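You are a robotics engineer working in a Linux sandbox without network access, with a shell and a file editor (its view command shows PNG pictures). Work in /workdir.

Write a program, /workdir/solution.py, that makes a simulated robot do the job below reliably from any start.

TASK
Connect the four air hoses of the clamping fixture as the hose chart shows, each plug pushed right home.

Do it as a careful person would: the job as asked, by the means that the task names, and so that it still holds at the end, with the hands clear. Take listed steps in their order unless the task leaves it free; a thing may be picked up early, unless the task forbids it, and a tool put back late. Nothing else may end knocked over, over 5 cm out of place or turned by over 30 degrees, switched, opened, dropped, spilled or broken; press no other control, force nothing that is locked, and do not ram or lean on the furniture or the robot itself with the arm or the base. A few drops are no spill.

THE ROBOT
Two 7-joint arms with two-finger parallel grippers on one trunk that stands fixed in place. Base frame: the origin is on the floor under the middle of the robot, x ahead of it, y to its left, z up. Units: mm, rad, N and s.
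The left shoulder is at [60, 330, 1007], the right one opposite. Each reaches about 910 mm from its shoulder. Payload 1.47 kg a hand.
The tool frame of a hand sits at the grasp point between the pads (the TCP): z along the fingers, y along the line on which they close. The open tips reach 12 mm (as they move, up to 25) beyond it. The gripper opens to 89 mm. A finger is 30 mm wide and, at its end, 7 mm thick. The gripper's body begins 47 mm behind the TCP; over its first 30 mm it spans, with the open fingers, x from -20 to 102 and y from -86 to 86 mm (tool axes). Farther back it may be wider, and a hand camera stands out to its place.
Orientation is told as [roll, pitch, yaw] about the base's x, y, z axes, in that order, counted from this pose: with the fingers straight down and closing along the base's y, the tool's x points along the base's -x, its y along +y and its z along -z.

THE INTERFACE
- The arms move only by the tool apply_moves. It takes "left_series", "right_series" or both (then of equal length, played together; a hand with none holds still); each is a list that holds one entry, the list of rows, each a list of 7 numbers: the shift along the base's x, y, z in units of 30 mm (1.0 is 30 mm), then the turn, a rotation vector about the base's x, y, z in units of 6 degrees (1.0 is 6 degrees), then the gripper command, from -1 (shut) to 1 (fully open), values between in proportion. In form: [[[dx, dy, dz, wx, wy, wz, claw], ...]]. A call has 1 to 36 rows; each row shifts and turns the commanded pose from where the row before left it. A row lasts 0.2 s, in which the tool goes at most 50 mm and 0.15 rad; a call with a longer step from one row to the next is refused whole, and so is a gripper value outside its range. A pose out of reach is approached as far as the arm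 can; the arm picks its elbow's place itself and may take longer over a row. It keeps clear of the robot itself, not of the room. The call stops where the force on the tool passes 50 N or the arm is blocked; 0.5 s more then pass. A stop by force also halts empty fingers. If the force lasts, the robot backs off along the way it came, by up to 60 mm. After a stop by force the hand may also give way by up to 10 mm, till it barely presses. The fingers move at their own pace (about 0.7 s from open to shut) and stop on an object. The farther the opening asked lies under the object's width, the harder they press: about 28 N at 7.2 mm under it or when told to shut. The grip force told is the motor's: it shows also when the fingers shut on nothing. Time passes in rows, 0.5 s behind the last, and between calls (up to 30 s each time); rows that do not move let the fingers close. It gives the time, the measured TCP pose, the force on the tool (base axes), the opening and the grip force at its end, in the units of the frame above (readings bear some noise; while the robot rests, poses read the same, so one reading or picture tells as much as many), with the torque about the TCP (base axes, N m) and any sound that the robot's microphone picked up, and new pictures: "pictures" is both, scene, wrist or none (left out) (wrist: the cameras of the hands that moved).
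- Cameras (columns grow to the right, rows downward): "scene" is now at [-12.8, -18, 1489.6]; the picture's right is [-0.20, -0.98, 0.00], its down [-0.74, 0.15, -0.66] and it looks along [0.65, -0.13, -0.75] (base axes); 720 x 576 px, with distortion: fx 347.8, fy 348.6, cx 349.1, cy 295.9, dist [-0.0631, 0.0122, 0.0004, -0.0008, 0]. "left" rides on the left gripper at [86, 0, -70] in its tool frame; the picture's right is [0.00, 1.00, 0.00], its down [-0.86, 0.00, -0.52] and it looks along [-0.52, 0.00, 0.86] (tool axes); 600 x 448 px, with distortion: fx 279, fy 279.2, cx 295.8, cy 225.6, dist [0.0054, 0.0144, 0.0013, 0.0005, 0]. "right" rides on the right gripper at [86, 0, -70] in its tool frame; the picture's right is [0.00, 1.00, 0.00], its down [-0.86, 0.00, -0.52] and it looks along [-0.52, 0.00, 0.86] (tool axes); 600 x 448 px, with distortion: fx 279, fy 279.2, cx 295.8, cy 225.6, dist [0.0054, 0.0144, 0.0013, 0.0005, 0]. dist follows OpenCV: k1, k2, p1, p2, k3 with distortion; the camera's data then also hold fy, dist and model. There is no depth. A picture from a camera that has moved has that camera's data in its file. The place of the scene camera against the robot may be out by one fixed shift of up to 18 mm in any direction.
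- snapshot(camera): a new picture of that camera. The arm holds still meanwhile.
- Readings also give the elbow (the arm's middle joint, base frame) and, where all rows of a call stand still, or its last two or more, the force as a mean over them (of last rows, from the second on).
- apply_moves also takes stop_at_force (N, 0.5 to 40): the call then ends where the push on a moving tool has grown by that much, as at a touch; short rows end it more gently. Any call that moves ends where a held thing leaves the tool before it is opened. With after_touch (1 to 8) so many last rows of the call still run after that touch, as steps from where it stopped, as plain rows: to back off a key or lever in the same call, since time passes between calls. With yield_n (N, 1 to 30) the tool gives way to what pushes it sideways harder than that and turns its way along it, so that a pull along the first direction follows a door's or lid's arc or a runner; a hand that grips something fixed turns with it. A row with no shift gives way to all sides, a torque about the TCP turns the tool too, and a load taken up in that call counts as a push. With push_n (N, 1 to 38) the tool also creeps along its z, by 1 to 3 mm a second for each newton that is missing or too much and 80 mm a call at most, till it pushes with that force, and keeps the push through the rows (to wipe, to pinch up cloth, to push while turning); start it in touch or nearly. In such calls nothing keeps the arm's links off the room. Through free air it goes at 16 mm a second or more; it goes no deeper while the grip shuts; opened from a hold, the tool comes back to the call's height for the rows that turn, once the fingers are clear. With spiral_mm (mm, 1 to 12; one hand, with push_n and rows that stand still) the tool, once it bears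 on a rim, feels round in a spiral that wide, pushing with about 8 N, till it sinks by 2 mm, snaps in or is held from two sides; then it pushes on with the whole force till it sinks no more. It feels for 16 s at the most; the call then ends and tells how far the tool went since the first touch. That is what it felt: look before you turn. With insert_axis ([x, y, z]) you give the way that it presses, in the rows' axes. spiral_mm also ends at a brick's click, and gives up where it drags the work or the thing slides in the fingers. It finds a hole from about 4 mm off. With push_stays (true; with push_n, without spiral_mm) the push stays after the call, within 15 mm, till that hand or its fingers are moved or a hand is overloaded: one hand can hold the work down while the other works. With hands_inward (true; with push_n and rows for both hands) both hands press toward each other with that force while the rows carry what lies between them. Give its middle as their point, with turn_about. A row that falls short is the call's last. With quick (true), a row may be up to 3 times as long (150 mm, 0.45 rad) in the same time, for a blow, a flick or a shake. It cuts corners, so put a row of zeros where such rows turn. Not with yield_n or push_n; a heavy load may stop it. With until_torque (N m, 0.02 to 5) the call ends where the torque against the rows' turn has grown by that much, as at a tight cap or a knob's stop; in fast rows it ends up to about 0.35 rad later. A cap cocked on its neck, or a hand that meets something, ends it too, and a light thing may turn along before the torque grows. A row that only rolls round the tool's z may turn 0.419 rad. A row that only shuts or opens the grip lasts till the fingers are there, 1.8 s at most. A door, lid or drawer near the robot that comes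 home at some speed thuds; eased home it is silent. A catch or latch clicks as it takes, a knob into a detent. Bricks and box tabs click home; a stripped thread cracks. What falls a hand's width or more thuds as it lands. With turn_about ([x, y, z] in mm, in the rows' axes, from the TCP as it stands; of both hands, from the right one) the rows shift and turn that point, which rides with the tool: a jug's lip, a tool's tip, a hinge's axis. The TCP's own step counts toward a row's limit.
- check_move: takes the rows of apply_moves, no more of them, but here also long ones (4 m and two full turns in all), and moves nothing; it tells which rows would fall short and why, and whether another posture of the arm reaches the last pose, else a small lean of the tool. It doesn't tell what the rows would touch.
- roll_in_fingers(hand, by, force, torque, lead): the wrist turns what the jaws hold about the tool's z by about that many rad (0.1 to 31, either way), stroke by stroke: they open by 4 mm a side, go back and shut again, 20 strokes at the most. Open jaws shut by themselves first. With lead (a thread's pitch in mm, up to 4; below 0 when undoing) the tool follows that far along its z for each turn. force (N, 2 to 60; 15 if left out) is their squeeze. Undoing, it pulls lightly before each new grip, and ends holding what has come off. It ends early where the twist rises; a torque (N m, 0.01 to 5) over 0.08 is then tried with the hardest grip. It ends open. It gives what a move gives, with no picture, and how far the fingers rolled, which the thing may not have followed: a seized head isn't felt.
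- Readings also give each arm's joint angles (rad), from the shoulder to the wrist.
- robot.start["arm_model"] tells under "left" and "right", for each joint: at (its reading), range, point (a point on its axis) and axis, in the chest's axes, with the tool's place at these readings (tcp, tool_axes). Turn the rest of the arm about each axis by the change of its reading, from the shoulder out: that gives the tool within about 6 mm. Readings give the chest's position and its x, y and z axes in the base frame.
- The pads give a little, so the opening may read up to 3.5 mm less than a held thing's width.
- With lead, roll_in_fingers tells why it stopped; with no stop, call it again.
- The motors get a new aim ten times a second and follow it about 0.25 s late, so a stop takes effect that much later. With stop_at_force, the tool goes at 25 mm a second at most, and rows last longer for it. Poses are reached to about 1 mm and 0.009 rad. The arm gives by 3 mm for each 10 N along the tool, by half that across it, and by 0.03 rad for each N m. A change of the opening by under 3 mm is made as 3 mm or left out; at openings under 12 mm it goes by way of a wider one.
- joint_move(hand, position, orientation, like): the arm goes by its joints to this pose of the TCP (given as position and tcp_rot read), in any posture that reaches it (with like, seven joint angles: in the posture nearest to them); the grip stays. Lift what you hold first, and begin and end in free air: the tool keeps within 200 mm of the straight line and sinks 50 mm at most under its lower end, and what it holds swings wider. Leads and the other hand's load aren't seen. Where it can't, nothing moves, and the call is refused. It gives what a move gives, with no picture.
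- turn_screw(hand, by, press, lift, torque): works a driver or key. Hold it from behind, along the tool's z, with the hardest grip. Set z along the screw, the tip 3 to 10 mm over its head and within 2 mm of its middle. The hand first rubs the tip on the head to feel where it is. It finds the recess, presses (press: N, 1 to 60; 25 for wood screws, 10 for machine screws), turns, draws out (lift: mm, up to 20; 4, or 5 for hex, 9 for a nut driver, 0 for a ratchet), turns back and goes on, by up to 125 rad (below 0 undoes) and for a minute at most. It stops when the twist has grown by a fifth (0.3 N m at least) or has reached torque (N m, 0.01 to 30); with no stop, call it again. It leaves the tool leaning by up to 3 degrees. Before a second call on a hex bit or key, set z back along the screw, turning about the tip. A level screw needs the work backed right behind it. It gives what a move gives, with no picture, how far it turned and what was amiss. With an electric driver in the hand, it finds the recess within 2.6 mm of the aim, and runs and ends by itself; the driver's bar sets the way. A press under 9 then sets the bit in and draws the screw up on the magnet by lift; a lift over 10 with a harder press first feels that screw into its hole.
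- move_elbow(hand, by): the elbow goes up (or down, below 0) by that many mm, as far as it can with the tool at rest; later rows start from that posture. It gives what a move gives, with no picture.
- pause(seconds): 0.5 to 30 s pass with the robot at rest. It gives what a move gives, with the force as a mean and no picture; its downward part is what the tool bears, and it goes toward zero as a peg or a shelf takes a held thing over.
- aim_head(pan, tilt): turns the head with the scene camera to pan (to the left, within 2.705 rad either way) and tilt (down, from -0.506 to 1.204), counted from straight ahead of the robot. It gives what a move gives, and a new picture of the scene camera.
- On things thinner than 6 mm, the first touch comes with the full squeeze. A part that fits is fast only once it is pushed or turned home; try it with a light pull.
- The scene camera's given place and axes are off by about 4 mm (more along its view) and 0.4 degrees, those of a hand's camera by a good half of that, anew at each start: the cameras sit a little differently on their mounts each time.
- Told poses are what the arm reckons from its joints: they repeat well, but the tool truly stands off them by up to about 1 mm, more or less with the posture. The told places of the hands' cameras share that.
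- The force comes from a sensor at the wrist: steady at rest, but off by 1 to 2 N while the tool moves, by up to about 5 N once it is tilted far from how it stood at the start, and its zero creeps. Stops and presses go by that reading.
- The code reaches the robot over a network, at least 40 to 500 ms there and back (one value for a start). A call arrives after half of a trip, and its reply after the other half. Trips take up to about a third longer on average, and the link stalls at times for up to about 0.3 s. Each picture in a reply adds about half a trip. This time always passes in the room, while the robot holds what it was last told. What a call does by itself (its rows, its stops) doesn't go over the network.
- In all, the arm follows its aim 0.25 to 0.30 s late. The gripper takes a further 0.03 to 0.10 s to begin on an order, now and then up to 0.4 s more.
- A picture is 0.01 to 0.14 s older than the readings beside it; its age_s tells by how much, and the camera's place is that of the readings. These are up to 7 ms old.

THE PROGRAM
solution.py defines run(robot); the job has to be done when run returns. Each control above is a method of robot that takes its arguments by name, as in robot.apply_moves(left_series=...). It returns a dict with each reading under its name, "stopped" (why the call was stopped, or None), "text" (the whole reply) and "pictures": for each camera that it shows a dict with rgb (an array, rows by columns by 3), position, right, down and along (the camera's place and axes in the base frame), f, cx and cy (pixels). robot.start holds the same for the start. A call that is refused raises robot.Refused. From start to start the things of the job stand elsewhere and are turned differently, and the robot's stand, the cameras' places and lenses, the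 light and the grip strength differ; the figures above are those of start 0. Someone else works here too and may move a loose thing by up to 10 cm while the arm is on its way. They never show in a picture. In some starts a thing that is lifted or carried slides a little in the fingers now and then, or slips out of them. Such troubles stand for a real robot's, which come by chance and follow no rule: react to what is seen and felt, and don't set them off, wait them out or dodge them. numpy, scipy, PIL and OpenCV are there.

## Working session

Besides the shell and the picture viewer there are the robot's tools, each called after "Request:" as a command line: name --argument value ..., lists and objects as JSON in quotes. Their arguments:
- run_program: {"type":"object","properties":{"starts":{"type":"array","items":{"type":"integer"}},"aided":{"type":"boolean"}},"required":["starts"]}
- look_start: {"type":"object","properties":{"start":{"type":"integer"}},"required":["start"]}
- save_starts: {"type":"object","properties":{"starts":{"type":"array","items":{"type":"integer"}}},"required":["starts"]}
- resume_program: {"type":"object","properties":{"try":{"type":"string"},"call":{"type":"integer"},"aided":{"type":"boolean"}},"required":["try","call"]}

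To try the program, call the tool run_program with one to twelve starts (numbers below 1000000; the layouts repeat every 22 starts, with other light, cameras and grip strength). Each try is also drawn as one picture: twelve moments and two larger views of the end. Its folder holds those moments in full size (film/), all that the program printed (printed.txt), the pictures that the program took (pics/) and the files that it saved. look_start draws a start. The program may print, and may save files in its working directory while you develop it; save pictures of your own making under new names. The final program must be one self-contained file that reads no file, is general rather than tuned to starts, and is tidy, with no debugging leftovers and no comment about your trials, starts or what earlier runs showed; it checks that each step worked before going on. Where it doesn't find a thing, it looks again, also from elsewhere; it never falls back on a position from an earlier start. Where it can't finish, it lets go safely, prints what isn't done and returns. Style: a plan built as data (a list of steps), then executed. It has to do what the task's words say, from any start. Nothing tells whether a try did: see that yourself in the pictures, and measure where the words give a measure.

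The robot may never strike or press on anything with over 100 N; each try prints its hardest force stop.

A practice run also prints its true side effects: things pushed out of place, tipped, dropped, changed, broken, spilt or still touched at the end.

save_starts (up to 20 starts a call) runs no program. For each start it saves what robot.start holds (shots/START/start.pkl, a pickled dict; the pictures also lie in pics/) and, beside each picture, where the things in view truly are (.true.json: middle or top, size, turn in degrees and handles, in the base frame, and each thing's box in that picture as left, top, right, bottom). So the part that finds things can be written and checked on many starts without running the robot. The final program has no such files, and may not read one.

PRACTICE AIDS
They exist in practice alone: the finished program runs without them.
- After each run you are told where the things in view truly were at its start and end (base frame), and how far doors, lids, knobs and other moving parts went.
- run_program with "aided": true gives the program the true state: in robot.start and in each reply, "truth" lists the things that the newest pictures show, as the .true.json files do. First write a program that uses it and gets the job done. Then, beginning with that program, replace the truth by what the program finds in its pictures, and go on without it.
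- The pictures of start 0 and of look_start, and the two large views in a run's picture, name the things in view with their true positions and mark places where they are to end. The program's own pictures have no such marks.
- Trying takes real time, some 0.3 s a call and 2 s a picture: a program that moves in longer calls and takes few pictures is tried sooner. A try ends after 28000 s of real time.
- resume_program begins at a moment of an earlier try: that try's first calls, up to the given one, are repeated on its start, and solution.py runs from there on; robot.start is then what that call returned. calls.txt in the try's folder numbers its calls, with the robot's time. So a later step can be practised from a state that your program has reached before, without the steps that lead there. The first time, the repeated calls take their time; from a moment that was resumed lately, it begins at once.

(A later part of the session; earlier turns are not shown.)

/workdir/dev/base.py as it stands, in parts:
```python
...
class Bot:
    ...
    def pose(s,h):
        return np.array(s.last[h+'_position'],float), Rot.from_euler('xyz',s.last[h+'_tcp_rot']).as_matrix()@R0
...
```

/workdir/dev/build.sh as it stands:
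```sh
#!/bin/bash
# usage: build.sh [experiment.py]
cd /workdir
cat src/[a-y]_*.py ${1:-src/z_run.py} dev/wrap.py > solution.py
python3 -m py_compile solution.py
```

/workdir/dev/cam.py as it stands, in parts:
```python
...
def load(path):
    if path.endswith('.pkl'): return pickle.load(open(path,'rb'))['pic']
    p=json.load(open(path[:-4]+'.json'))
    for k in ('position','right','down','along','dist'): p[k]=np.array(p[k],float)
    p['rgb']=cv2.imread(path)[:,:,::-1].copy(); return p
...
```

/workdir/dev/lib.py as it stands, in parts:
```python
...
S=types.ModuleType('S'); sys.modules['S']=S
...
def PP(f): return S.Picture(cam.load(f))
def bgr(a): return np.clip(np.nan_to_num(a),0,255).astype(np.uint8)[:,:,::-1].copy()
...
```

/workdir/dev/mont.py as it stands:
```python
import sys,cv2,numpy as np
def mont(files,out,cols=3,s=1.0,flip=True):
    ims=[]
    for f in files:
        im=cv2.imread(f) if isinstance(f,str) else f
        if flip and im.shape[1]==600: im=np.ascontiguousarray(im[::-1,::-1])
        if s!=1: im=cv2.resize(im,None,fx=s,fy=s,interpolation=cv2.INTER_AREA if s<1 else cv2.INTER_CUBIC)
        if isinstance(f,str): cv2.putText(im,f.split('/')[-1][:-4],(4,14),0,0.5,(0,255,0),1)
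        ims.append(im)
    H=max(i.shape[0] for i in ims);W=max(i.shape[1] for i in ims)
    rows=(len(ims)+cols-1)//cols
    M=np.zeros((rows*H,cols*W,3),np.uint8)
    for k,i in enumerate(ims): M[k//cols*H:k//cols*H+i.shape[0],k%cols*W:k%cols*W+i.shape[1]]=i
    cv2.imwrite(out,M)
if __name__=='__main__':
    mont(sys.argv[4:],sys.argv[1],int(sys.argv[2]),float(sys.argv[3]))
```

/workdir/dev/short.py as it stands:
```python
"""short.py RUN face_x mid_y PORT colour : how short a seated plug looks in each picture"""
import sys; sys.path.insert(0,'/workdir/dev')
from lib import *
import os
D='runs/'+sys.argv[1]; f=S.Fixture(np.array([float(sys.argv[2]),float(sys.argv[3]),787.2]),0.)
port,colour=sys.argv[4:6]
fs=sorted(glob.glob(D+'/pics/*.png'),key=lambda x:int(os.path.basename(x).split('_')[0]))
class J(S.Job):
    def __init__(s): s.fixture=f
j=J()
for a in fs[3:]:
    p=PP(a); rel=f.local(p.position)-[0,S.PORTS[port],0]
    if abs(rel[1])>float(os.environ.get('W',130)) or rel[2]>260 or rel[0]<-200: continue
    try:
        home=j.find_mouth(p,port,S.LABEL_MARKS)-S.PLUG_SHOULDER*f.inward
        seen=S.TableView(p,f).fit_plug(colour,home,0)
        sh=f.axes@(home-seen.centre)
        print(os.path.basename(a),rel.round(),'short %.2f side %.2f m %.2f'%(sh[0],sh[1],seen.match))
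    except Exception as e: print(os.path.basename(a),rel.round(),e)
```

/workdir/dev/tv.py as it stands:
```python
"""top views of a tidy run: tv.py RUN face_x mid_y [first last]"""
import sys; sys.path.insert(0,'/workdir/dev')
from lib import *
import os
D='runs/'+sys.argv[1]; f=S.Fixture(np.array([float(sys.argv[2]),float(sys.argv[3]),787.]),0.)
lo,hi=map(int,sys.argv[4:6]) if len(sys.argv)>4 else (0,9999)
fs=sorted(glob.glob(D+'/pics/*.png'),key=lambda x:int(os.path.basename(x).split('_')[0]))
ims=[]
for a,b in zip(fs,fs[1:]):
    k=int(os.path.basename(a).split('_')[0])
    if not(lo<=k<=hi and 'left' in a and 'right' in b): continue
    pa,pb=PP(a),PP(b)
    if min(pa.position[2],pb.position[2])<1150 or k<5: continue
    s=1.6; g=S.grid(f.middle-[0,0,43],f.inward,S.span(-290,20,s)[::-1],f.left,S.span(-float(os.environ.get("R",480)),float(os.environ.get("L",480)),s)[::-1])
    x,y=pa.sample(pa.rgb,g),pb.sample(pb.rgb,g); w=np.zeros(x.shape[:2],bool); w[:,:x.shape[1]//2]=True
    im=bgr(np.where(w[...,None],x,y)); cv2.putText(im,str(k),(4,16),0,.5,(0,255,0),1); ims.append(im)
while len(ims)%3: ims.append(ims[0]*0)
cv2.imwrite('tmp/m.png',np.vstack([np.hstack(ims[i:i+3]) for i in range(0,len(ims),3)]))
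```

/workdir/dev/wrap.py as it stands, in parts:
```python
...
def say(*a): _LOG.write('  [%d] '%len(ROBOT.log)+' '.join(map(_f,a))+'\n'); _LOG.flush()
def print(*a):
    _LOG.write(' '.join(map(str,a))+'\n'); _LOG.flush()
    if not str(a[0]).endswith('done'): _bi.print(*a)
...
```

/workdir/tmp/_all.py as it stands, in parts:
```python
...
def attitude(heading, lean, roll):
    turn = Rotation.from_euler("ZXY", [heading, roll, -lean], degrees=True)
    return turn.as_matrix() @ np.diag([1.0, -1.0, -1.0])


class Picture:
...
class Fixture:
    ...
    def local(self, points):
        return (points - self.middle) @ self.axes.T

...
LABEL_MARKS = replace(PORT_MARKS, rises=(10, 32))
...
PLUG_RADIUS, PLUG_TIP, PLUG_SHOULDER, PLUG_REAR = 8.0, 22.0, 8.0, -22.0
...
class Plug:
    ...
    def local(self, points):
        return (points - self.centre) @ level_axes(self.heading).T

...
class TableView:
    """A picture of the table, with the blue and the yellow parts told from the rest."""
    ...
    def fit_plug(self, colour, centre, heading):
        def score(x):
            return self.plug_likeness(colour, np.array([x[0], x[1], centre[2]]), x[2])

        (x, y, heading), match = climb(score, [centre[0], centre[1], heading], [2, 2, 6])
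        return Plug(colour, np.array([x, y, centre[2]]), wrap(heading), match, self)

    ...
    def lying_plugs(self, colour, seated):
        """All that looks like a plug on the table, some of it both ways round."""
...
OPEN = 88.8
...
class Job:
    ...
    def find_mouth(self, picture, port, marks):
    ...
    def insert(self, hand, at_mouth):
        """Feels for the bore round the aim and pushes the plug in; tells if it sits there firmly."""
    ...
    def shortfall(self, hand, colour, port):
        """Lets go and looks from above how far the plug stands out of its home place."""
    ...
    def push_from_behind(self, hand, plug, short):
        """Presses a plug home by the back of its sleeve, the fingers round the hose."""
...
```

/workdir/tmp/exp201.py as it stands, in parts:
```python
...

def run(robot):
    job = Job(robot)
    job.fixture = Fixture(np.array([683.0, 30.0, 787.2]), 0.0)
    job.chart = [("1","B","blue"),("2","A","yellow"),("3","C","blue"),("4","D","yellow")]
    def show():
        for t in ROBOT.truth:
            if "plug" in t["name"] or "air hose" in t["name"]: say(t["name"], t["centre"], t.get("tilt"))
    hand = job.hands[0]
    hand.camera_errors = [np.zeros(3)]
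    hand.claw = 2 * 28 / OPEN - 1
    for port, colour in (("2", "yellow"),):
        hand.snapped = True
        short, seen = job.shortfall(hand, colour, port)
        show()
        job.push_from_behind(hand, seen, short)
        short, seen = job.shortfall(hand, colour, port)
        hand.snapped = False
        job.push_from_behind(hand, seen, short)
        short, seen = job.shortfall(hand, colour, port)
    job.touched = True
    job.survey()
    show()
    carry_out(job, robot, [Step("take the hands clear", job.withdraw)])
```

```bash
cd /workdir; cp src_v11/solution_tidy.py solution.py; cat runs/049_start201/dbg.txt
```

```text
  [4] mouth 2 2.35 0.64 0.87
  [4] short 1.43 0.25 0.92 ([673.0, 52.0, 787.0], 89)
  [4] blue air hose [599.0, 106.0, 765.0] None
  [4] blue hose plug [675.0, 195.0, 787.0] 91
  [4] blue hose plug [675.0, 96.0, 787.0] 90
  [4] yellow air hose [589.0, 150.0, 763.0] None
  [4] yellow hose plug [675.0, 292.0, 787.0] 90
  [4] yellow hose plug [673.0, 52.0, 787.0] 89
  [4] blue air hose [579.0, -46.0, 765.0] None
  [4] blue hose plug [675.0, 9.0, 787.0] 89
  [4] blue hose plug [675.0, -135.0, 787.0] 91
  [4] yellow air hose [610.0, -81.0, 771.0] None
  [4] yellow hose plug [675.0, -36.0, 787.0] 91
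  [4] yellow hose plug [675.0, -232.0, 787.0] 90
  [10]      press [ 3.8  0.3 -0.9] [-3.   0.9  0.5] [ 1.  -0.3  0.9] ([673.0, 52.0, 786.0], 92) SNAP 
  [11]      press [ 5.2  0.1 -0.9] [-4.9  0.9 -0.3] [ 1.6 -0.2  1.7] ([673.0, 52.0, 786.0], 92) SNAP 
  [12]      press [ 6.4  0.  -1.2] [-6.6  1.3 -0.1] [2.4 0.  2.7] ([673.0, 52.0, 786.0], 92) SNAP 
  [13]      press [ 6.9  0.3 -1. ] [-9.2  1.4 -1.2] [3.9 0.  3.4] ([673.0, 52.0, 786.0], 92) SNAP 
  [14]      press [ 6.7  0.1 -0.7] [-11.    1.1  -2.5] [6.1 0.2 5.4] ([673.0, 52.0, 787.0], 91) SNAP 
  [15]      press [ 7.  -0.1 -0.5] [-14.9   1.5  -2.8] [7.8 0.7 7. ] ([673.0, 52.0, 787.0], 91) SNAP 
  [16]      press [ 7.2 -0.2  0. ] [-18.    2.   -3.1] [9.6 1.3 8.1] ([673.0, 52.0, 787.0], 90) SNAP 
  [17]      press [ 7.7 -0.1  0.1] [-20.2   1.3  -3.7] [11.1  2.1  9.1] ([674.0, 52.0, 787.0], 91) SNAP 
  [18]      press [ 9.  -0.3  0.2] [-21.3   0.4  -4.3] [11.8  3.   9.8] ([675.0, 52.0, 787.0], 90) SNAP 
  [19]      press [ 9.1 -0.1  0. ] [-27.    1.2  -2.4] [13.7  3.6 10.7] ([675.0, 52.0, 787.0], 91) SNAP 
  [24] mouth 2 2.83 0.68 0.86
  [24] short 0.59 0.12 0.92 ([675.0, 52.0, 787.0], 91)
  [30]      press [ 3.7 -0.2  0.1] [-3.8  0.7  0.5] [ 1.1  0.2 -0.1] ([675.0, 52.0, 787.0], 90)  
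  [31]      press [ 4.2 -0.2 -0.4] [-6.6  0.8  1.5] [2.6 0.5 0.4] ([675.0, 52.0, 787.0], 91)  
  [32]      press [ 5.  -0.3 -0.5] [-9.2  0.8  1.3] [3.8 0.9 1.1] ([675.0, 52.0, 787.0], 91)  
  [33]      press [ 6.9  0.1 -0.8] [-7.9  0.6 -0.9] [3.9 1.4 2.7] ([675.0, 52.0, 787.0], 90)  
  [34]      press [ 7.3  0.2 -0.5] [-9.2 -0.6 -2.1] [5.5 2.  4.2] ([675.0, 52.0, 787.0], 90)  
  [35]      press [ 7.8  0.4 -0.1] [-12.2  -0.5  -3.3] [7.  2.3 5.3] ([675.0, 52.0, 787.0], 89)  
  [36]      press [ 8.   0.3 -0.2] [-17.3   0.3  -2. ] [8.8 2.6 6.4] ([675.0, 52.0, 787.0], 89)  
  [37]      press [ 8.1  0.4 -0.2] [-20.5   0.4  -3.1] [10.7  2.9  7.6] ([675.0, 52.0, 787.0], 89)  
  [38]      press [ 8.2  0.5 -0.1] [-24.6   0.9  -2.9] [12.6  3.1  8.5] ([675.0, 52.0, 787.0], 89)  
  [39]      press [ 8.2  0.5 -0.4] [-29.1   1.7  -2.3] [14.6  3.4  9.6] ([675.0, 52.0, 787.0], 90)  
  [40]      press [ 8.3  0.3 -0.3] [-32.2   2.   -3.8] [16.5  4.  12.3] ([675.0, 52.0, 787.0], 90)  
  [41]      press [ 8.2  0.7 -0.2] [-33.8   0.1  -6.1] [18.6  5.5 13.9] ([675.0, 52.0, 787.0], 89)  
  [42]      press [ 8.3  0.8 -0.7] [-38.2   0.5  -4.5] [20.5  6.6 14.1] ([675.0, 52.0, 787.0], 90)  
  [43]      press [ 8.3  0.8 -0.7] [-41.8   1.2  -1.9] [21.6  6.5 12.9] ([675.0, 52.0, 787.0], 90)  
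  [44]      press [ 8.2  0.7 -0.8] [-44.5   3.7   0.3] [21.7  5.  12.4] ([675.0, 52.0, 787.0], 90)  
  [45]      press [ 8.3  0.6 -0.7] [-43.5   4.4  -2.4] [21.6  4.  13.8] ([675.0, 52.0, 787.0], 90)  
  [46]      press [ 8.3  0.8 -0.7] [-42.6   3.4  -2.8] [21.6  4.2 13.9] ([675.0, 52.0, 787.0], 90)  
  [47]      press [ 8.2  0.7 -0.8] [-41.6   3.2  -4.5] [21.7  4.4 15.6] ([675.0, 52.0, 787.0], 90)  
  [48]      press [ 8.2  0.8 -0.8] [-40.    1.8  -6.2] [21.7  5.6 16.1] ([675.0, 52.0, 787.0], 90)  
  [49]      press [ 8.2  0.7 -0.8] [-41.1   1.   -4.8] [21.7  6.6 14.7] ([675.0, 52.0, 787.0], 90)  
  [54] mouth 2 2.79 0.91 0.85
  [54] short 0.41 0.31 0.92 ([675.0, 52.0, 787.0], 90)
  [56] cam left [-3.3 -0.1  1.7] 1.00
  [57] cam right [ 0.4  1.7 -1.7] 1.00
  [57] survey b 1:97-C:98 c50 | b 3:95-B:98 c46 | y A:89-2:86 c33 | y 4:92-D:91 c38
  [57] blue air hose [599.0, 106.0, 764.0] None
  [57] blue hose plug [675.0, 195.0, 787.0] 91
  [57] blue hose plug [675.0, 96.0, 787.0] 91
  [57] yellow air hose [591.0, 148.0, 763.0] None
  [57] yellow hose plug [675.0, 292.0, 787.0] 90
  [57] yellow hose plug [675.0, 52.0, 787.0] 90
  [57] blue air hose [579.0, -47.0, 766.0] None
  [57] blue hose plug [675.0, 9.0, 787.0] 90
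  [57] blue hose plug [675.0, -135.0, 787.0] 91
  [57] yellow air hose [611.0, -81.0, 771.0] None
  [57] yellow hose plug [675.0, -35.0, 787.0] 91
  [57] yellow hose plug [675.0, -231.0, 787.0] 90
take the hands clear: done
```

```bash
cd /workdir; tail -60 runs/049_start201/calls.txt | tr '\n' ';'; python3 - <<'E'
import pickle,numpy as np
L=pickle.load(open('runs/049_start201/log.pkl','rb'))
for i,(n,kw,r) in enumerate(L[:26]):
    print(i+1,n,r.get('t'),r.get('left_position'),r.get('left_contact_force'),r.get('left_mean force'),r.get('left_finger_gap'),r.get('stopped'),r.get('heard'),len(kw.get('left_series',[[]])[0]))
E
```

```text
547 1073.9 s apply_moves;548 1073.9 s snapshot;549 1075.0 s apply_moves;550 1076.0 s apply_moves;551 1076.7 s apply_moves;552 1076.8 s snapshot;553 1078.0 s apply_moves;554 1079.1 s apply_moves;555 1082.3 s apply_moves;556 1083.7 s apply_moves;557 1084.9 s apply_moves;558 1086.3 s apply_moves;559 1087.7 s apply_moves;560 1089.0 s apply_moves;561 1090.4 s apply_moves;562 1091.8 s apply_moves;563 1093.2 s apply_moves;564 1094.6 s apply_moves;565 1096.0 s apply_moves;566 1097.4 s apply_moves;567 1098.8 s apply_moves;568 1100.1 s apply_moves;569 1102.2 s apply_moves;570 1103.8 s apply_moves;571 1104.9 s apply_moves;572 1104.9 s snapshot;573 1106.1 s apply_moves;574 1107.2 s apply_moves;575 1110.2 s apply_moves;576 1111.6 s apply_moves;577 1112.8 s apply_moves;578 1114.2 s apply_moves;579 1115.6 s apply_moves;580 1117.0 s apply_moves;581 1118.4 s apply_moves;582 1119.8 s apply_moves;583 1121.2 s apply_moves;584 1122.5 s apply_moves;585 1123.9 s apply_moves;586 1125.3 s apply_moves;587 1126.7 s apply_moves;588 1128.1 s apply_moves;589 1129.5 s apply_moves;590 1130.9 s apply_moves;591 1132.3 s apply_moves;592 1133.7 s apply_moves;593 1135.0 s apply_moves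;594 1136.4 s apply_moves;595 1137.8 s apply_moves;596 1139.2 s apply_moves;597 1140.6 s apply_moves;598 1142.0 s apply_moves;599 1143.2 s apply_moves;600 1144.8 s apply_moves;601 1145.9 s apply_moves;602 1146.0 s snapshot;603 1151.1 s apply_moves;604 1151.2 s snapshot;605 1151.5 s snapshot;606 1163.9 s apply_moves;1 apply_moves 1075.0 [572.0, 52.3, 856.6] [0.4, -0.8, 1.0] [0.37, -0.86, 0.98] 28.3 None None 2
2 apply_moves 1076.0 [572.0, 52.2, 884.8] [0.4, -1.1, 0.9] None 28.3 None None 2
3 apply_moves 1076.7 [572.5, 51.7, 857.9] [0.7, -1.0, 1.1] None 28.3 None None 1
4 snapshot None None None None None None None 0
5 apply_moves 1078.0 [572.2, 51.7, 857.7] [0.3, -1.1, 1.1] [0.46, -1.05, 1.03] 25.5 None None 2
6 apply_moves 1079.1 [629.2, 51.2, 857.4] [0.6, -0.8, 0.7] None 25.5 None None 2
7 apply_moves 1082.3 [630.0, 51.3, 798.4] [1.7, -0.6, 3.5] None 25.5 None None 13
8 apply_moves 1083.7 [628.9, 50.5, 798.3] [1.2, -2.7, 2.6] [1.55, -1.93, 2.82] 8.1 None None 2
9 apply_moves 1084.9 [628.9, 50.5, 798.2] [0.9, -3.0, 2.2] [0.98, -2.92, 2.32] 8.1 None None 3
10 apply_moves 1086.3 [629.9, 50.8, 797.3] [-2.0, -2.0, 2.8] [-1.99, -2.02, 2.78] 8.1 None None 4
11 apply_moves 1087.7 [631.3, 50.6, 797.3] [-3.9, -2.1, 1.9] [-3.88, -2.05, 1.98] 8.1 None None 4
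12 apply_moves 1089.0 [632.5, 50.5, 797.0] [-5.6, -1.7, 2.1] [-5.57, -1.58, 2.17] 7.6 None None 4
13 apply_moves 1090.4 [633.0, 50.8, 797.2] [-8.5, -1.5, 1.1] [-8.26, -1.49, 1.09] 7.6 None None 4
14 apply_moves 1091.8 [632.8, 50.6, 797.5] [-10.0, -1.8, -0.4] [-9.97, -1.78, -0.23] 7.6 None None 4
15 apply_moves 1093.2 [633.1, 50.4, 797.7] [-14.1, -1.4, -0.4] [-13.96, -1.4, -0.44] 7.6 None None 4
16 apply_moves 1094.6 [633.3, 50.3, 798.2] [-16.8, -1.1, -1.2] [-17.02, -0.92, -0.83] 7.6 None None 4
17 apply_moves 1096.0 [633.8, 50.4, 798.3] [-19.3, -1.8, -1.3] [-19.2, -1.65, -1.38] 7.6 None snap 4
18 apply_moves 1097.4 [635.1, 50.2, 798.4] [-20.2, -2.4, -2.0] [-20.34, -2.55, -2.01] 8.1 None None 4
19 apply_moves 1098.8 [635.2, 50.4, 798.2] [-26.0, -1.7, -0.2] [-26.06, -1.67, -0.13] 8.1 None None 4
20 apply_moves 1100.1 [634.5, 50.8, 797.8] [-3.2, -1.8, 3.3] None 7.6 None None 4
21 apply_moves 1102.2 [634.1, 50.6, 798.3] [0.1, -1.4, 0.8] [0.07, -1.56, 1.06] 27.6 None None 2
22 apply_moves 1103.8 [634.7, 50.6, 884.2] [0.4, -0.9, 0.7] None 27.6 None None 5
23 apply_moves 1104.9 [571.8, 52.9, 857.4] [0.3, -1.0, 0.9] None 27.6 None None 2
24 snapshot None None None None None None None 0
25 apply_moves 1106.1 [572.2, 53.0, 857.4] [0.4, -0.9, 1.0] [0.33, -0.86, 0.86] 27.6 None None 2
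26 apply_moves 1107.2 [630.9, 50.0, 856.8] [0.6, -0.7, 0.9] None 27.6 None None 2
```

```bash
cd /workdir; python3 - <<'E'
s=open('tmp/exp165.py').read()
i=s.index('def run(robot):')
s=s[:i]+'''def run(robot):
    job = Job(robot)
    fixture = job.fixture = Fixture(np.array([683.0, 30.0, 787.2]), 0.0)
    hand = job.hands[0]
    hand.camera_errors = [np.array([-3.3, -0.1, 1.7])]
    hand.claw = 2 * 28 / OPEN - 1
    port, colour = "2", "yellow"
    picture = Picture(robot.start["pictures"]["left"])
    picture.position += attitude(*hand.pose[3:]) @ hand.camera_errors[0]
    home = job.find_mouth(picture, port, LABEL_MARKS) - PLUG_SHOULDER * fixture.inward
    seen = TableView(picture, fixture).fit_plug(colour, home, fixture.heading)
    short, side, _ = fixture.axes @ (home - seen.centre)
    say("first", short, seen.centre, seen.heading, hand.pose)
    hand.snapped = True
    job.push_from_behind(hand, seen, short)
    short, seen = job.shortfall(hand, colour, port)
'''
open('tmp/exp201.py','w').write(s)
E
dev/build.sh tmp/exp201.py; python3 - <<'E'
import json
for n in (576,598,612):
    print(n,json.load(open(f'/workdir/runs/048_start201/pics/{n}_left.json')))
E
```

```text
576 {'position': [648.8, 52.3, 906.2], 'right': [-0.007, -1.0, 0.0004], 'down': [-0.9803, 0.007, 0.1972], 'along': [-0.1972, 0.001, -0.9803], 'f': 279.0, 'cx': 295.8, 'cy': 225.6, 'fy': 279.2, 'dist': [0.0054, 0.0144, 0.0013, 0.0005, 0], 'model': 'radial', 'age_s': 0.084}
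598 {'position': [628.7, 51.8, 952.0], 'right': [-0.0012, -1.0, 0.0006], 'down': [-0.9813, 0.0012, 0.1926], 'along': [-0.1926, -0.0004, -0.9813], 'f': 279.0, 'cx': 295.8, 'cy': 225.6, 'fy': 279.2, 'dist': [0.0054, 0.0144, 0.0013, 0.0005, 0], 'model': 'radial', 'age_s': 0.076}
612 {'position': [629.2, 53.2, 951.8], 'right': [-0.007, -1.0, 0.0034], 'down': [-0.9813, 0.0076, 0.1924], 'along': [-0.1924, -0.002, -0.9814], 'f': 279.0, 'cx': 295.8, 'cy': 225.6, 'fy': 279.2, 'dist': [0.0054, 0.0144, 0.0013, 0.0005, 0], 'model': 'radial', 'age_s': 0.087}
```

Request:
resume_program --try "runs/048_start201" --call 548 --aided true

```text
start 201: the program ran to its end; ended at 1093 s after 14 calls; force stops 0; side effects: none; picture: runs/050_start201/film.png
truly, at the start (base frame, mm): blue air hose middle [544.0, 81.0, 746.0]; blue hose plug middle [566.0, 293.0, 748.0], turned -166.0 degrees; blue hose plug middle [568.0, -120.0, 748.0], turned 23.0 degrees; yellow air hose middle [579.0, 193.0, 745.0]; yellow hose plug middle [597.0, 412.0, 748.0], turned 172.0 degrees; yellow hose plug middle [584.0, -25.0, 748.0], turned 6.0 degrees; blue air hose middle [518.0, -28.0, 745.0]; blue hose plug middle [486.0, 186.0, 748.0], turned 15.0 degrees; blue hose plug middle [519.0, -248.0, 748.0], turned 179.0 degrees; yellow air hose middle [614.0, -55.0, 743.0]; yellow hose plug middle [645.0, 162.0, 748.0], turned -8.0 degrees; yellow hose plug middle [584.0, -273.0, 748.0], turned 173.0 degrees
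truly, at the end (base frame, mm): blue air hose middle [599.0, 106.0, 764.0]; blue hose plug middle [675.0, 195.0, 787.0], turned -86.0 degrees; blue hose plug middle [675.0, 96.0, 787.0], turned 92.0 degrees; yellow air hose middle [590.0, 149.0, 763.0]; yellow hose plug middle [673.0, 52.0, 787.0], turned 95.0 degrees; blue air hose middle [578.0, -47.0, 766.0]; blue hose plug middle [675.0, 9.0, 787.0], turned -93.0 degrees; blue hose plug middle [675.0, -135.0, 787.0], turned -95.0 degrees; yellow air hose middle [610.0, -81.0, 771.0]; yellow hose plug middle [675.0, -35.0, 787.0], turned -88.0 degrees; yellow hose plug middle [675.0, -232.0, 787.0], turned -91.0 degrees; hose chart middle [1003.0, 139.0, 873.0], turned -91.0 degrees
```

```bash
cd /workdir; cp src_v11/solution_tidy.py solution.py; D=$(ls -d runs/*_start201 | tail -1); cat $D/dbg.txt; tail -22 $D/calls.txt | tr '\n' ';'; python3 - <<E
import pickle,numpy as np
L=pickle.load(open('$D/log.pkl','rb'))
for i,(n,kw,r) in enumerate(L[:26]):
    print(i+1,n,r.get('t'),r.get('left_position'),r.get('left_contact_force'),r.get('left_finger_gap'),r.get('left_finger_force'),r.get('stopped'),r.get('heard'),len(kw.get('left_series',[[]])[0]))
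E
```

```text
  [0] mouth 2 -0.69 0.51 0.87
  [0] first 0.92 [673.4  52.5 787.2] 2.06 [571.6  52.  856.6   0.   20.1   0. ]
  [6]      press [ 3.8 -0.1 -0.3] [-3.1  0.4  0.2] [1.  0.1 0.3] ([673.0, 52.0, 787.0], 91) SNAP 
  [7]      press [ 4.5  0.1 -0.7] [-5.8  0.3  0.9] [2.3 0.1 1. ] ([673.0, 52.0, 787.0], 91) SNAP 
  [8]      press [ 5.7  0.  -0.7] [-7.   0.2  0.2] [3.1 0.1 1.7] ([673.0, 52.0, 787.0], 91) SNAP 
  [9]      press [ 8.   0.2 -0.3] [-6.8  0.4 -1. ] [2.8 0.1 3.1] ([673.0, 52.0, 787.0], 91) SNAP 
  [10] STOPPED stopped in row 4 (left hand): the held thing left the tool; the commanded pose is now the measured one
  [10]      press [9.8 0.9 0.3] [-6.6  0.6 -0.9] [ 3.  -0.7  2.5] ([673.0, 52.0, 787.0], 91) SNAP stopped in row 4 (left hand): the held thing left the tool; the commanded pose is now the measured one
  [14] mouth 2 -0.69 0.63 0.88
  [14] short 1.01 0.22 0.91 ([673.0, 52.0, 787.0], 91)
541 1065.4 s apply_moves;542 1066.8 s apply_moves;543 1068.1 s apply_moves;544 1069.5 s apply_moves;545 1071.1 s apply_moves;546 1072.5 s apply_moves;547 1073.9 s apply_moves;548 1073.9 s snapshot;549 1075.1 s apply_moves;550 1076.2 s apply_moves;551 1079.4 s apply_moves;552 1080.6 s apply_moves;553 1081.8 s apply_moves;554 1083.2 s apply_moves;555 1084.6 s apply_moves;556 1086.0 s apply_moves;557 1087.4 s apply_moves;558 1089.1 s apply_moves;559 1090.3 s apply_moves;560 1091.9 s apply_moves;561 1093.0 s apply_moves;562 1093.1 s snapshot;1 apply_moves 1075.1 [571.9, 52.3, 856.6] [0.4, -0.9, 0.9] 25.5 0.0 None None 2
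2 apply_moves 1076.2 [627.9, 50.5, 857.1] [0.6, -0.8, 1.1] 25.5 0.0 None None 2
3 apply_moves 1079.4 [626.4, 50.9, 798.6] [2.2, -0.4, 3.3] 25.5 0.3 None None 13
4 apply_moves 1080.6 [625.6, 49.6, 797.4] [1.5, -1.9, 2.0] 8.5 2.8 None None 2
5 apply_moves 1081.8 [625.6, 49.7, 797.4] [1.0, -2.0, 1.8] 8.5 2.6 None None 3
6 apply_moves 1083.2 [626.6, 49.6, 797.1] [-1.9, -1.6, 2.1] 8.5 2.9 None None 4
7 apply_moves 1084.6 [627.3, 49.8, 796.7] [-4.6, -1.7, 2.6] 8.5 3.4 None None 4
8 apply_moves 1086.0 [628.5, 49.7, 796.7] [-5.7, -1.8, 2.0] 8.5 3.1 None None 4
9 apply_moves 1087.4 [630.8, 49.9, 797.1] [-5.2, -0.7, 1.5] 8.1 2.0 None None 4
10 apply_moves 1089.1 [632.6, 50.6, 797.7] [-0.7, -1.2, 1.5] 7.1 1.6 stopped in row 4 (left hand): the held thing left the tool; the commanded pose is now the measured one None 4
11 apply_moves 1090.3 [632.6, 50.6, 797.8] [0.0, -1.4, 0.9] 28.3 0.0 None None 2
12 apply_moves 1091.9 [632.8, 50.7, 884.5] [0.4, -0.6, 0.6] 28.3 0.0 None None 5
13 apply_moves 1093.0 [571.0, 52.0, 858.4] [0.4, -1.0, 0.7] 28.3 0.0 None None 2
14 snapshot None None None None None None None 0
```

```bash
cd /workdir
python3 - <<'E'
import glob,re
for f in sorted(glob.glob('runs/046_*/dbg.txt')):
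    L=open(f).read().split('\n'); out=[]; cur=None
    for l in L:
        if ' enter ' in l: cur=dict(kind='ins',p=[]); out.append(cur)
        elif ' doubt ' in l and cur: cur['doubt']=l.split()[-1]; cur=dict(kind='beh',p=[]); out.append(cur)
        elif ' mouth ' in l and cur is not None: cur['port']=l.split()[2]
        elif ' short ' in l and cur is not None: cur.setdefault('short',[]).append((l.split()[2],re.search(r'\(\[(\d+)',l).group(1)))
        elif ' press ' in l and cur is not None:
            m=re.findall(r'\[([^\]]*)\]',l); 
            cur['p'].append((float(m[2].split()[0]),re.search(r'\(\[(\d+)',l).group(1),'SNAP' in l,'stopped' in l))
    print(f)
    for c in out:
        p=c['p']
        if not p: continue
        k=next((i for i,x in enumerate(p) if x[2]),None)
        if c['kind']=='ins': print('  ins n',len(p),'snap@',None if k is None else (k,p[k][:2]),'after',[x[:2] for x in p[k+1:]] if k is not None else p[-1],c.get('doubt'),'STOP' if p[-1][3] else '')
        else: print('      beh',c.get('port'),c.get('short'),len(p),p[-1][:2],'STOP' if p[-1][3] else '')
E
```

```text
runs/046_start165/dbg.txt
  ins n 13 snap@ (9, (-17.8, '674')) after [(-22.6, '675'), (-24.6, '675'), (-27.1, '675')] False 
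      beh 2 [('-0.12', '675'), ('-0.18', '675')] 11 (-26.7, '675') 
  ins n 14 snap@ (11, (-20.9, '675')) after [(-23.3, '675'), (-26.4, '675')] False 
      beh 1 [('-0.20', '675'), ('-0.16', '675')] 12 (-26.6, '675') 
  ins n 14 snap@ (9, (-16.8, '675')) after [(-20.1, '675'), (-23.1, '675'), (-24.3, '675'), (-27.8, '675')] False 
      beh 3 [('-0.07', '675'), ('-0.07', '675')] 12 (-26.2, '675') 
  ins n 19 snap@ (18, (-30.1, '675')) after [] False 
      beh B [('-0.19', '675'), ('-0.14', '675')] 13 (-27.6, '675') 
  ins n 14 snap@ (12, (-22.4, '675')) after [(-26.7, '675')] False 
      beh C [('-0.13', '675'), ('-0.12', '675')] 12 (-26.0, '675') 
  ins n 12 snap@ (7, (-14.2, '675')) after [(-17.0, '675'), (-20.9, '675'), (-25.6, '675'), (-28.2, '675')] False 
      beh D [('-0.10', '675'), ('-0.09', '675')] 11 (-27.6, '675') 
  ins n 13 snap@ (11, (-25.6, '675')) after [(-28.0, '675')] False 
      beh A [('-0.81', '675'), ('-0.62', '675')] 9 (-26.3, '675') 
  ins n 14 snap@ (11, (-23.8, '673')) after [(-25.4, '674'), (-26.3, '675')] False 
      beh A [('-0.27', '675'), ('0.04', '675')] 11 (-27.3, '675') 
runs/046_start171/dbg.txt
  ins n 13 snap@ (7, (-14.4, '674')) after [(-13.2, '675'), (-18.8, '675'), (-22.8, '675'), (-26.0, '675'), (-29.5, '675')] False 
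      beh 1 [('-1.30', '675'), ('-1.13', '675')] 11 (-26.4, '675') 
  ins n 12 snap@ None after (-30.2, '667', False, False) True 
  ins n 12 snap@ (8, (-15.6, '675')) after [(-19.4, '675'), (-23.8, '675'), (-27.9, '675')] False 
      beh 3 [('-0.27', '675'), ('-0.30', '675')] 10 (-27.8, '675') 
  ins n 13 snap@ (9, (-17.4, '675')) after [(-20.9, '675'), (-23.4, '675'), (-26.7, '675')] False 
      beh 2 [('-0.19', '675'), ('-0.06', '675')] 12 (-26.7, '675') 
  ins n 15 snap@ (13, (-22.2, '675')) after [(-25.2, '675')] True 
      beh B [('-0.71', '675'), ('-0.38', '675')] 12 (-27.0, '675') 
  ins n 14 snap@ (12, (-23.8, '674')) after [(-26.3, '675')] False 
      beh C [('-0.30', '675'), ('-0.28', '675')] 13 (-31.2, '675') 
  ins n 13 snap@ (9, (-16.6, '675')) after [(-21.1, '675'), (-25.6, '675'), (-27.7, '675')] False 
      beh D [('-0.37', '675'), ('-0.33', '675')] 12 (-27.0, '675') 
  ins n 12 snap@ (7, (-14.3, '674')) after [(-16.0, '675'), (-20.3, '675'), (-22.0, '675'), (-26.2, '675')] False 
      beh A [('-1.17', '675'), ('-1.35', '675')] 11 (-26.8, '675') 
  ins n 13 snap@ (11, (-22.9, '675')) after [(-28.1, '675')] False 
      beh A [('-0.50', '675'), ('-0.12', '675')] 10 (-26.8, '675') Traceback (most recent call last):
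  File "<stdin>", line 8, in <module>
AttributeError: 'NoneType' object has no attribute 'group'
```

```bash
cd /workdir; python3 - <<'E'
import pickle
F=pickle.load(open('tmp/fx.pkl','rb'))
print(type(F)); 
for k in (165,186,171,175,209): print(k,k%22,F[k%22])
E
grep -n "port 2\|port A" runs/040_start165/printed.txt runs/045_start186/printed.txt runs/045_start171/printed.txt
```

```text
<class 'dict'>
165 11 (array([682.04042005, -70.95704585, 784.74047084]), np.float64(0.2161206741717273))
186 10 (array([ 635.1570188 , -119.85146002,  784.66659063]), np.float64(-0.07768858733009548))
171 17 (array([681.7603105 , -72.71417807, 786.28090358]), np.float64(0.08135570505632946))
175 21 (array([629.83217926,  30.17143548, 788.88259658]), np.float64(-0.11076751078274738))
209 11 (array([682.04042005, -70.95704585, 784.74047084]), np.float64(0.2161206741717273))
runs/040_start165/printed.txt:10:yellow plug into port 2: the fingers came down on something
runs/040_start165/printed.txt:11:yellow plug into port 2: the plug had to be laid free first
runs/040_start165/printed.txt:12:yellow plug into port 2: done
runs/040_start165/printed.txt:25:yellow plug into port A: done
runs/045_start186/printed.txt:9:yellow plug into port 2: the plug had to be laid free first
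runs/045_start186/printed.txt:10:yellow plug into port 2: the plug had to be laid free first
runs/045_start186/printed.txt:14:yellow plug into port 2: done
runs/045_start186/printed.txt:32:yellow plug into port A: done
runs/045_start171/printed.txt:15:yellow plug into port 2: the plug is not where it was seen
runs/045_start171/printed.txt:16:yellow plug into port 2: the plug is not where it was seen
runs/045_start171/printed.txt:17:yellow plug into port 2: the plug is not where it was seen
runs/045_start171/printed.txt:19:yellow plug into port 2: done
runs/045_start171/printed.txt:28:yellow plug into port A: done
```

```bash
cd /workdir; echo 165; python3 dev/short.py 040_start165 683 -70 2 yellow | grep -v "m -0.00"; echo 186; python3 dev/short.py 045_start186 633 -120 2 yellow | grep -v "m -0.00"; echo 171;  python3 dev/short.py 045_start171 683 -70 2 yellow | grep -v "m -0.00"; echo 209;  python3 dev/short.py 048_start209 683 -70 B blue | grep -v "m -0.00"
```

```text
165
077_right.png [-122.  -12.  191.] short -2.64 side 0.66 m 0.00
088_right.png [-36. -89. 117.] port 2 is not in view
198_right.png [-55.  -0. 164.] short 0.94 side -0.09 m 0.88
206_left.png [-186.  100.  191.] port 2 is not in view
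231_right.png [-34.  42. 116.] short 1.14 side -0.68 m 0.84
253_right.png [-55.  44. 165.] short 0.94 side -0.40 m 0.90
261_left.png [-186.   97.  191.] port 2 is not in view
310_left.png [-34. -43. 117.] short 3.93 side 0.31 m 0.81
337_left.png [-54. -46. 166.] short 3.66 side 0.61 m 0.86
186
070_right.png [-36. -88. 116.] port 2 is not in view
270_right.png [-56.  -1. 165.] short 1.26 side 0.18 m 0.92
313_left.png [-116.  130.  190.] short 0.38 side -0.52 m 0.66
423_left.png [-35. -46. 117.] short 1.51 side 0.23 m 0.88
449_left.png [-56. -44. 167.] short 1.18 side 0.43 m 0.93
171
200_right.png [-131.  -73.  191.] port 2 is not in view
430_right.png [-57.   1. 166.] short -0.58 side -0.06 m 0.89
209
010_left.png [-139.   63.  191.] port B is not in view
106_right.png [ -35. -103.  117.] port B is not in view
261_left.png [-55.  -2. 166.] short 0.51 side 0.04 m 0.98
373_left.png [-126.  100.  191.] short 0.36 side 0.36 m 0.94
381_left.png [-36.  95. 117.] port B is not in view
404_left.png [-57.  94. 165.] short 0.54 side 0.34 m 0.92
```

```bash
cd /workdir; python3 dev/tv.py 048_start201 683 30 30 300; cat dev/run.py | head -40
```

```text
import sys; sys.path.insert(0,'/workdir/dev')
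from lib import *
import os,time
from scipy.spatial.transform import Rotation
class Run:
    def __init__(s,D):
        s.L=L=pk(D+'/log.pkl'); snaps=[i+1 for i,(n,kw,r) in enumerate(L) if n=='snapshot']
        fs=sorted(x for x in glob.glob(D+'/pics/*.png') if not os.path.basename(x).startswith('000'))
        s.M=dict(zip(snaps,fs)); mid,hd,s.errs=pk(D+'/fixture.pkl'); s.f=S.Fixture(mid,hd)
    def pic(s,k):
        p=PP(s.M[k]); h='left' if 'left' in s.M[k] else 'right'
        r=[r for n,kw,r in s.L[:k] if h+'_tcp_rot' in r][-1]
        turn=Rotation.from_euler("xyz", r[h+"_tcp_rot"]) * Rotation.from_euler("z", np.pi)
        p.position+=turn.as_matrix()@np.diag([1,-1,-1.])@s.errs[h=='right']; return p
    def views(s,k): return [S.TableView(s.pic(j),s.f) for j in (k-1,k)]
    def truth(s,k): return [t for t in s.L[k-1][2].get('truth',[]) if 'plug' in t['name']]
def describe(f,plugs):
    def nm(p): return (p.port or '(%d,%d,%d)'%(*f.local(p.centre)[:2],p.heading))+':%d'%(p.match*100)
    return ' | '.join('%s %s-%s c%d'%(p.colour[0],nm(p),nm(p.other) if p.other else '?',getattr(p,'cost',-1)) for i,p in enumerate(plugs) if p.other is None or plugs.index(p.other)>i)
```

View /workdir/tmp/m.png

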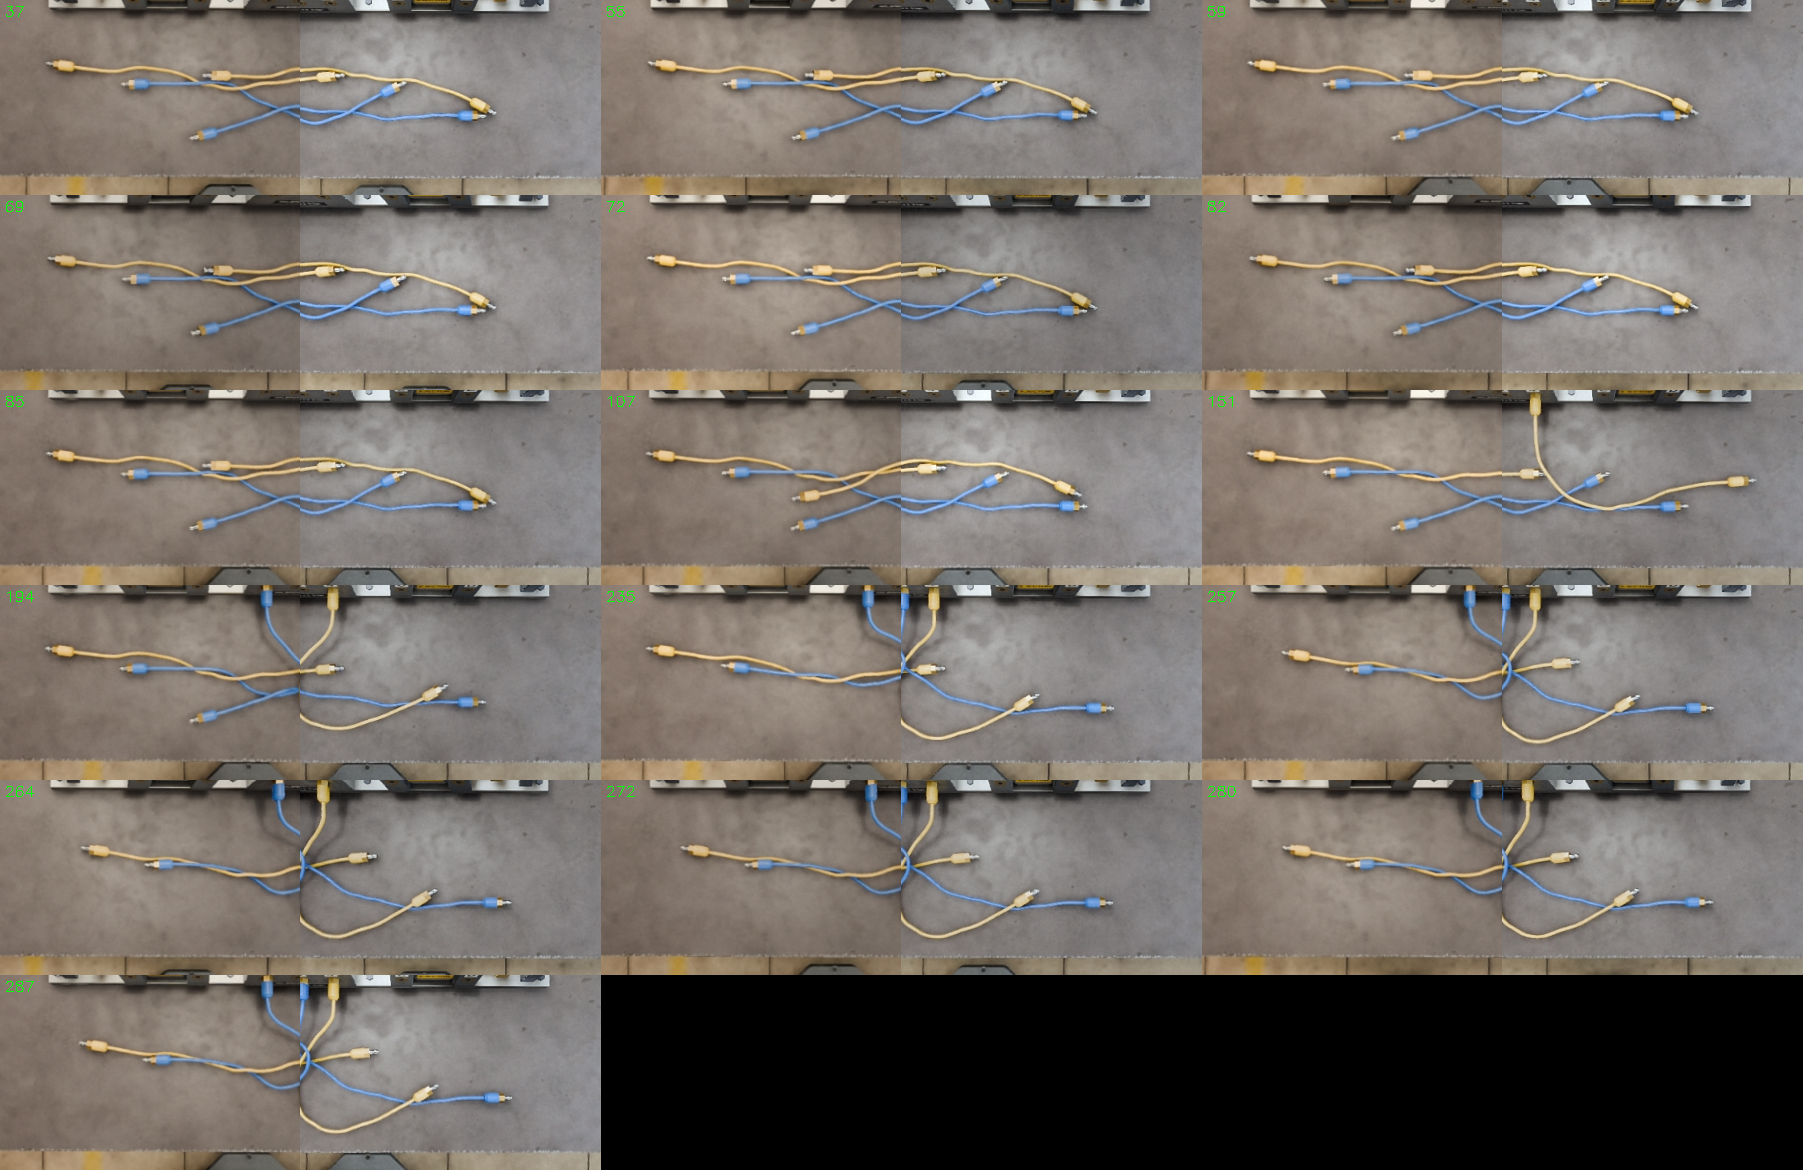

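```bash
cd /workdir; python3 - <<'E'
import sys; sys.path.insert(0,'dev')
from lib import *
f=S.Fixture(np.array([683.,30,787.2]),0.)
rows=[]
for D,ff,ns in (('048_start201',f,['065_right','078_right','241_right','262_right','270_right']),):
  for n in ns:
    p=PP(f'runs/{D}/pics/{n}.png'); v=S.TableView(p,ff)
    rows.append(np.vstack([bgr(p.rgb),np.dstack([np.uint8(255*v.layers['yellow'])]*3)]))
    print(n,p.position,[ (ff.local(q.centre).round(),round(q.heading),round(q.match,2)) for q in v.lying_plugs('yellow',[])])
cv2.imwrite('tmp/m.png',cv2.resize(np.hstack(rows),None,fx=.62,fy=.62,interpolation=cv2.INTER_AREA))
E
```

```text
065_right [581.7 -26.5 978. ] [(array([-101.,  135.,  -39.]), 90, np.float64(0.71))]
078_right [582.1 -25.3 977.5] [(array([-101.,  135.,  -39.]), 90, np.float64(0.72))]
241_right [571.5 -24.2 977. ] [(array([ 16., -68., -39.]), -1, np.float64(0.75)), (array([ -6., -66., -39.]), -174, np.float64(0.67))]
262_right [580.2 -78.8 977.8] [(array([ 13., -57., -39.]), 0, np.float64(0.73)), (array([-10., -58., -39.]), -167, np.float64(0.63))]
270_right [579.8 -73.3 979.1] [(array([ 14., -58., -39.]), 0, np.float64(0.73)), (array([-11., -59., -39.]), -168, np.float64(0.64))]
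```

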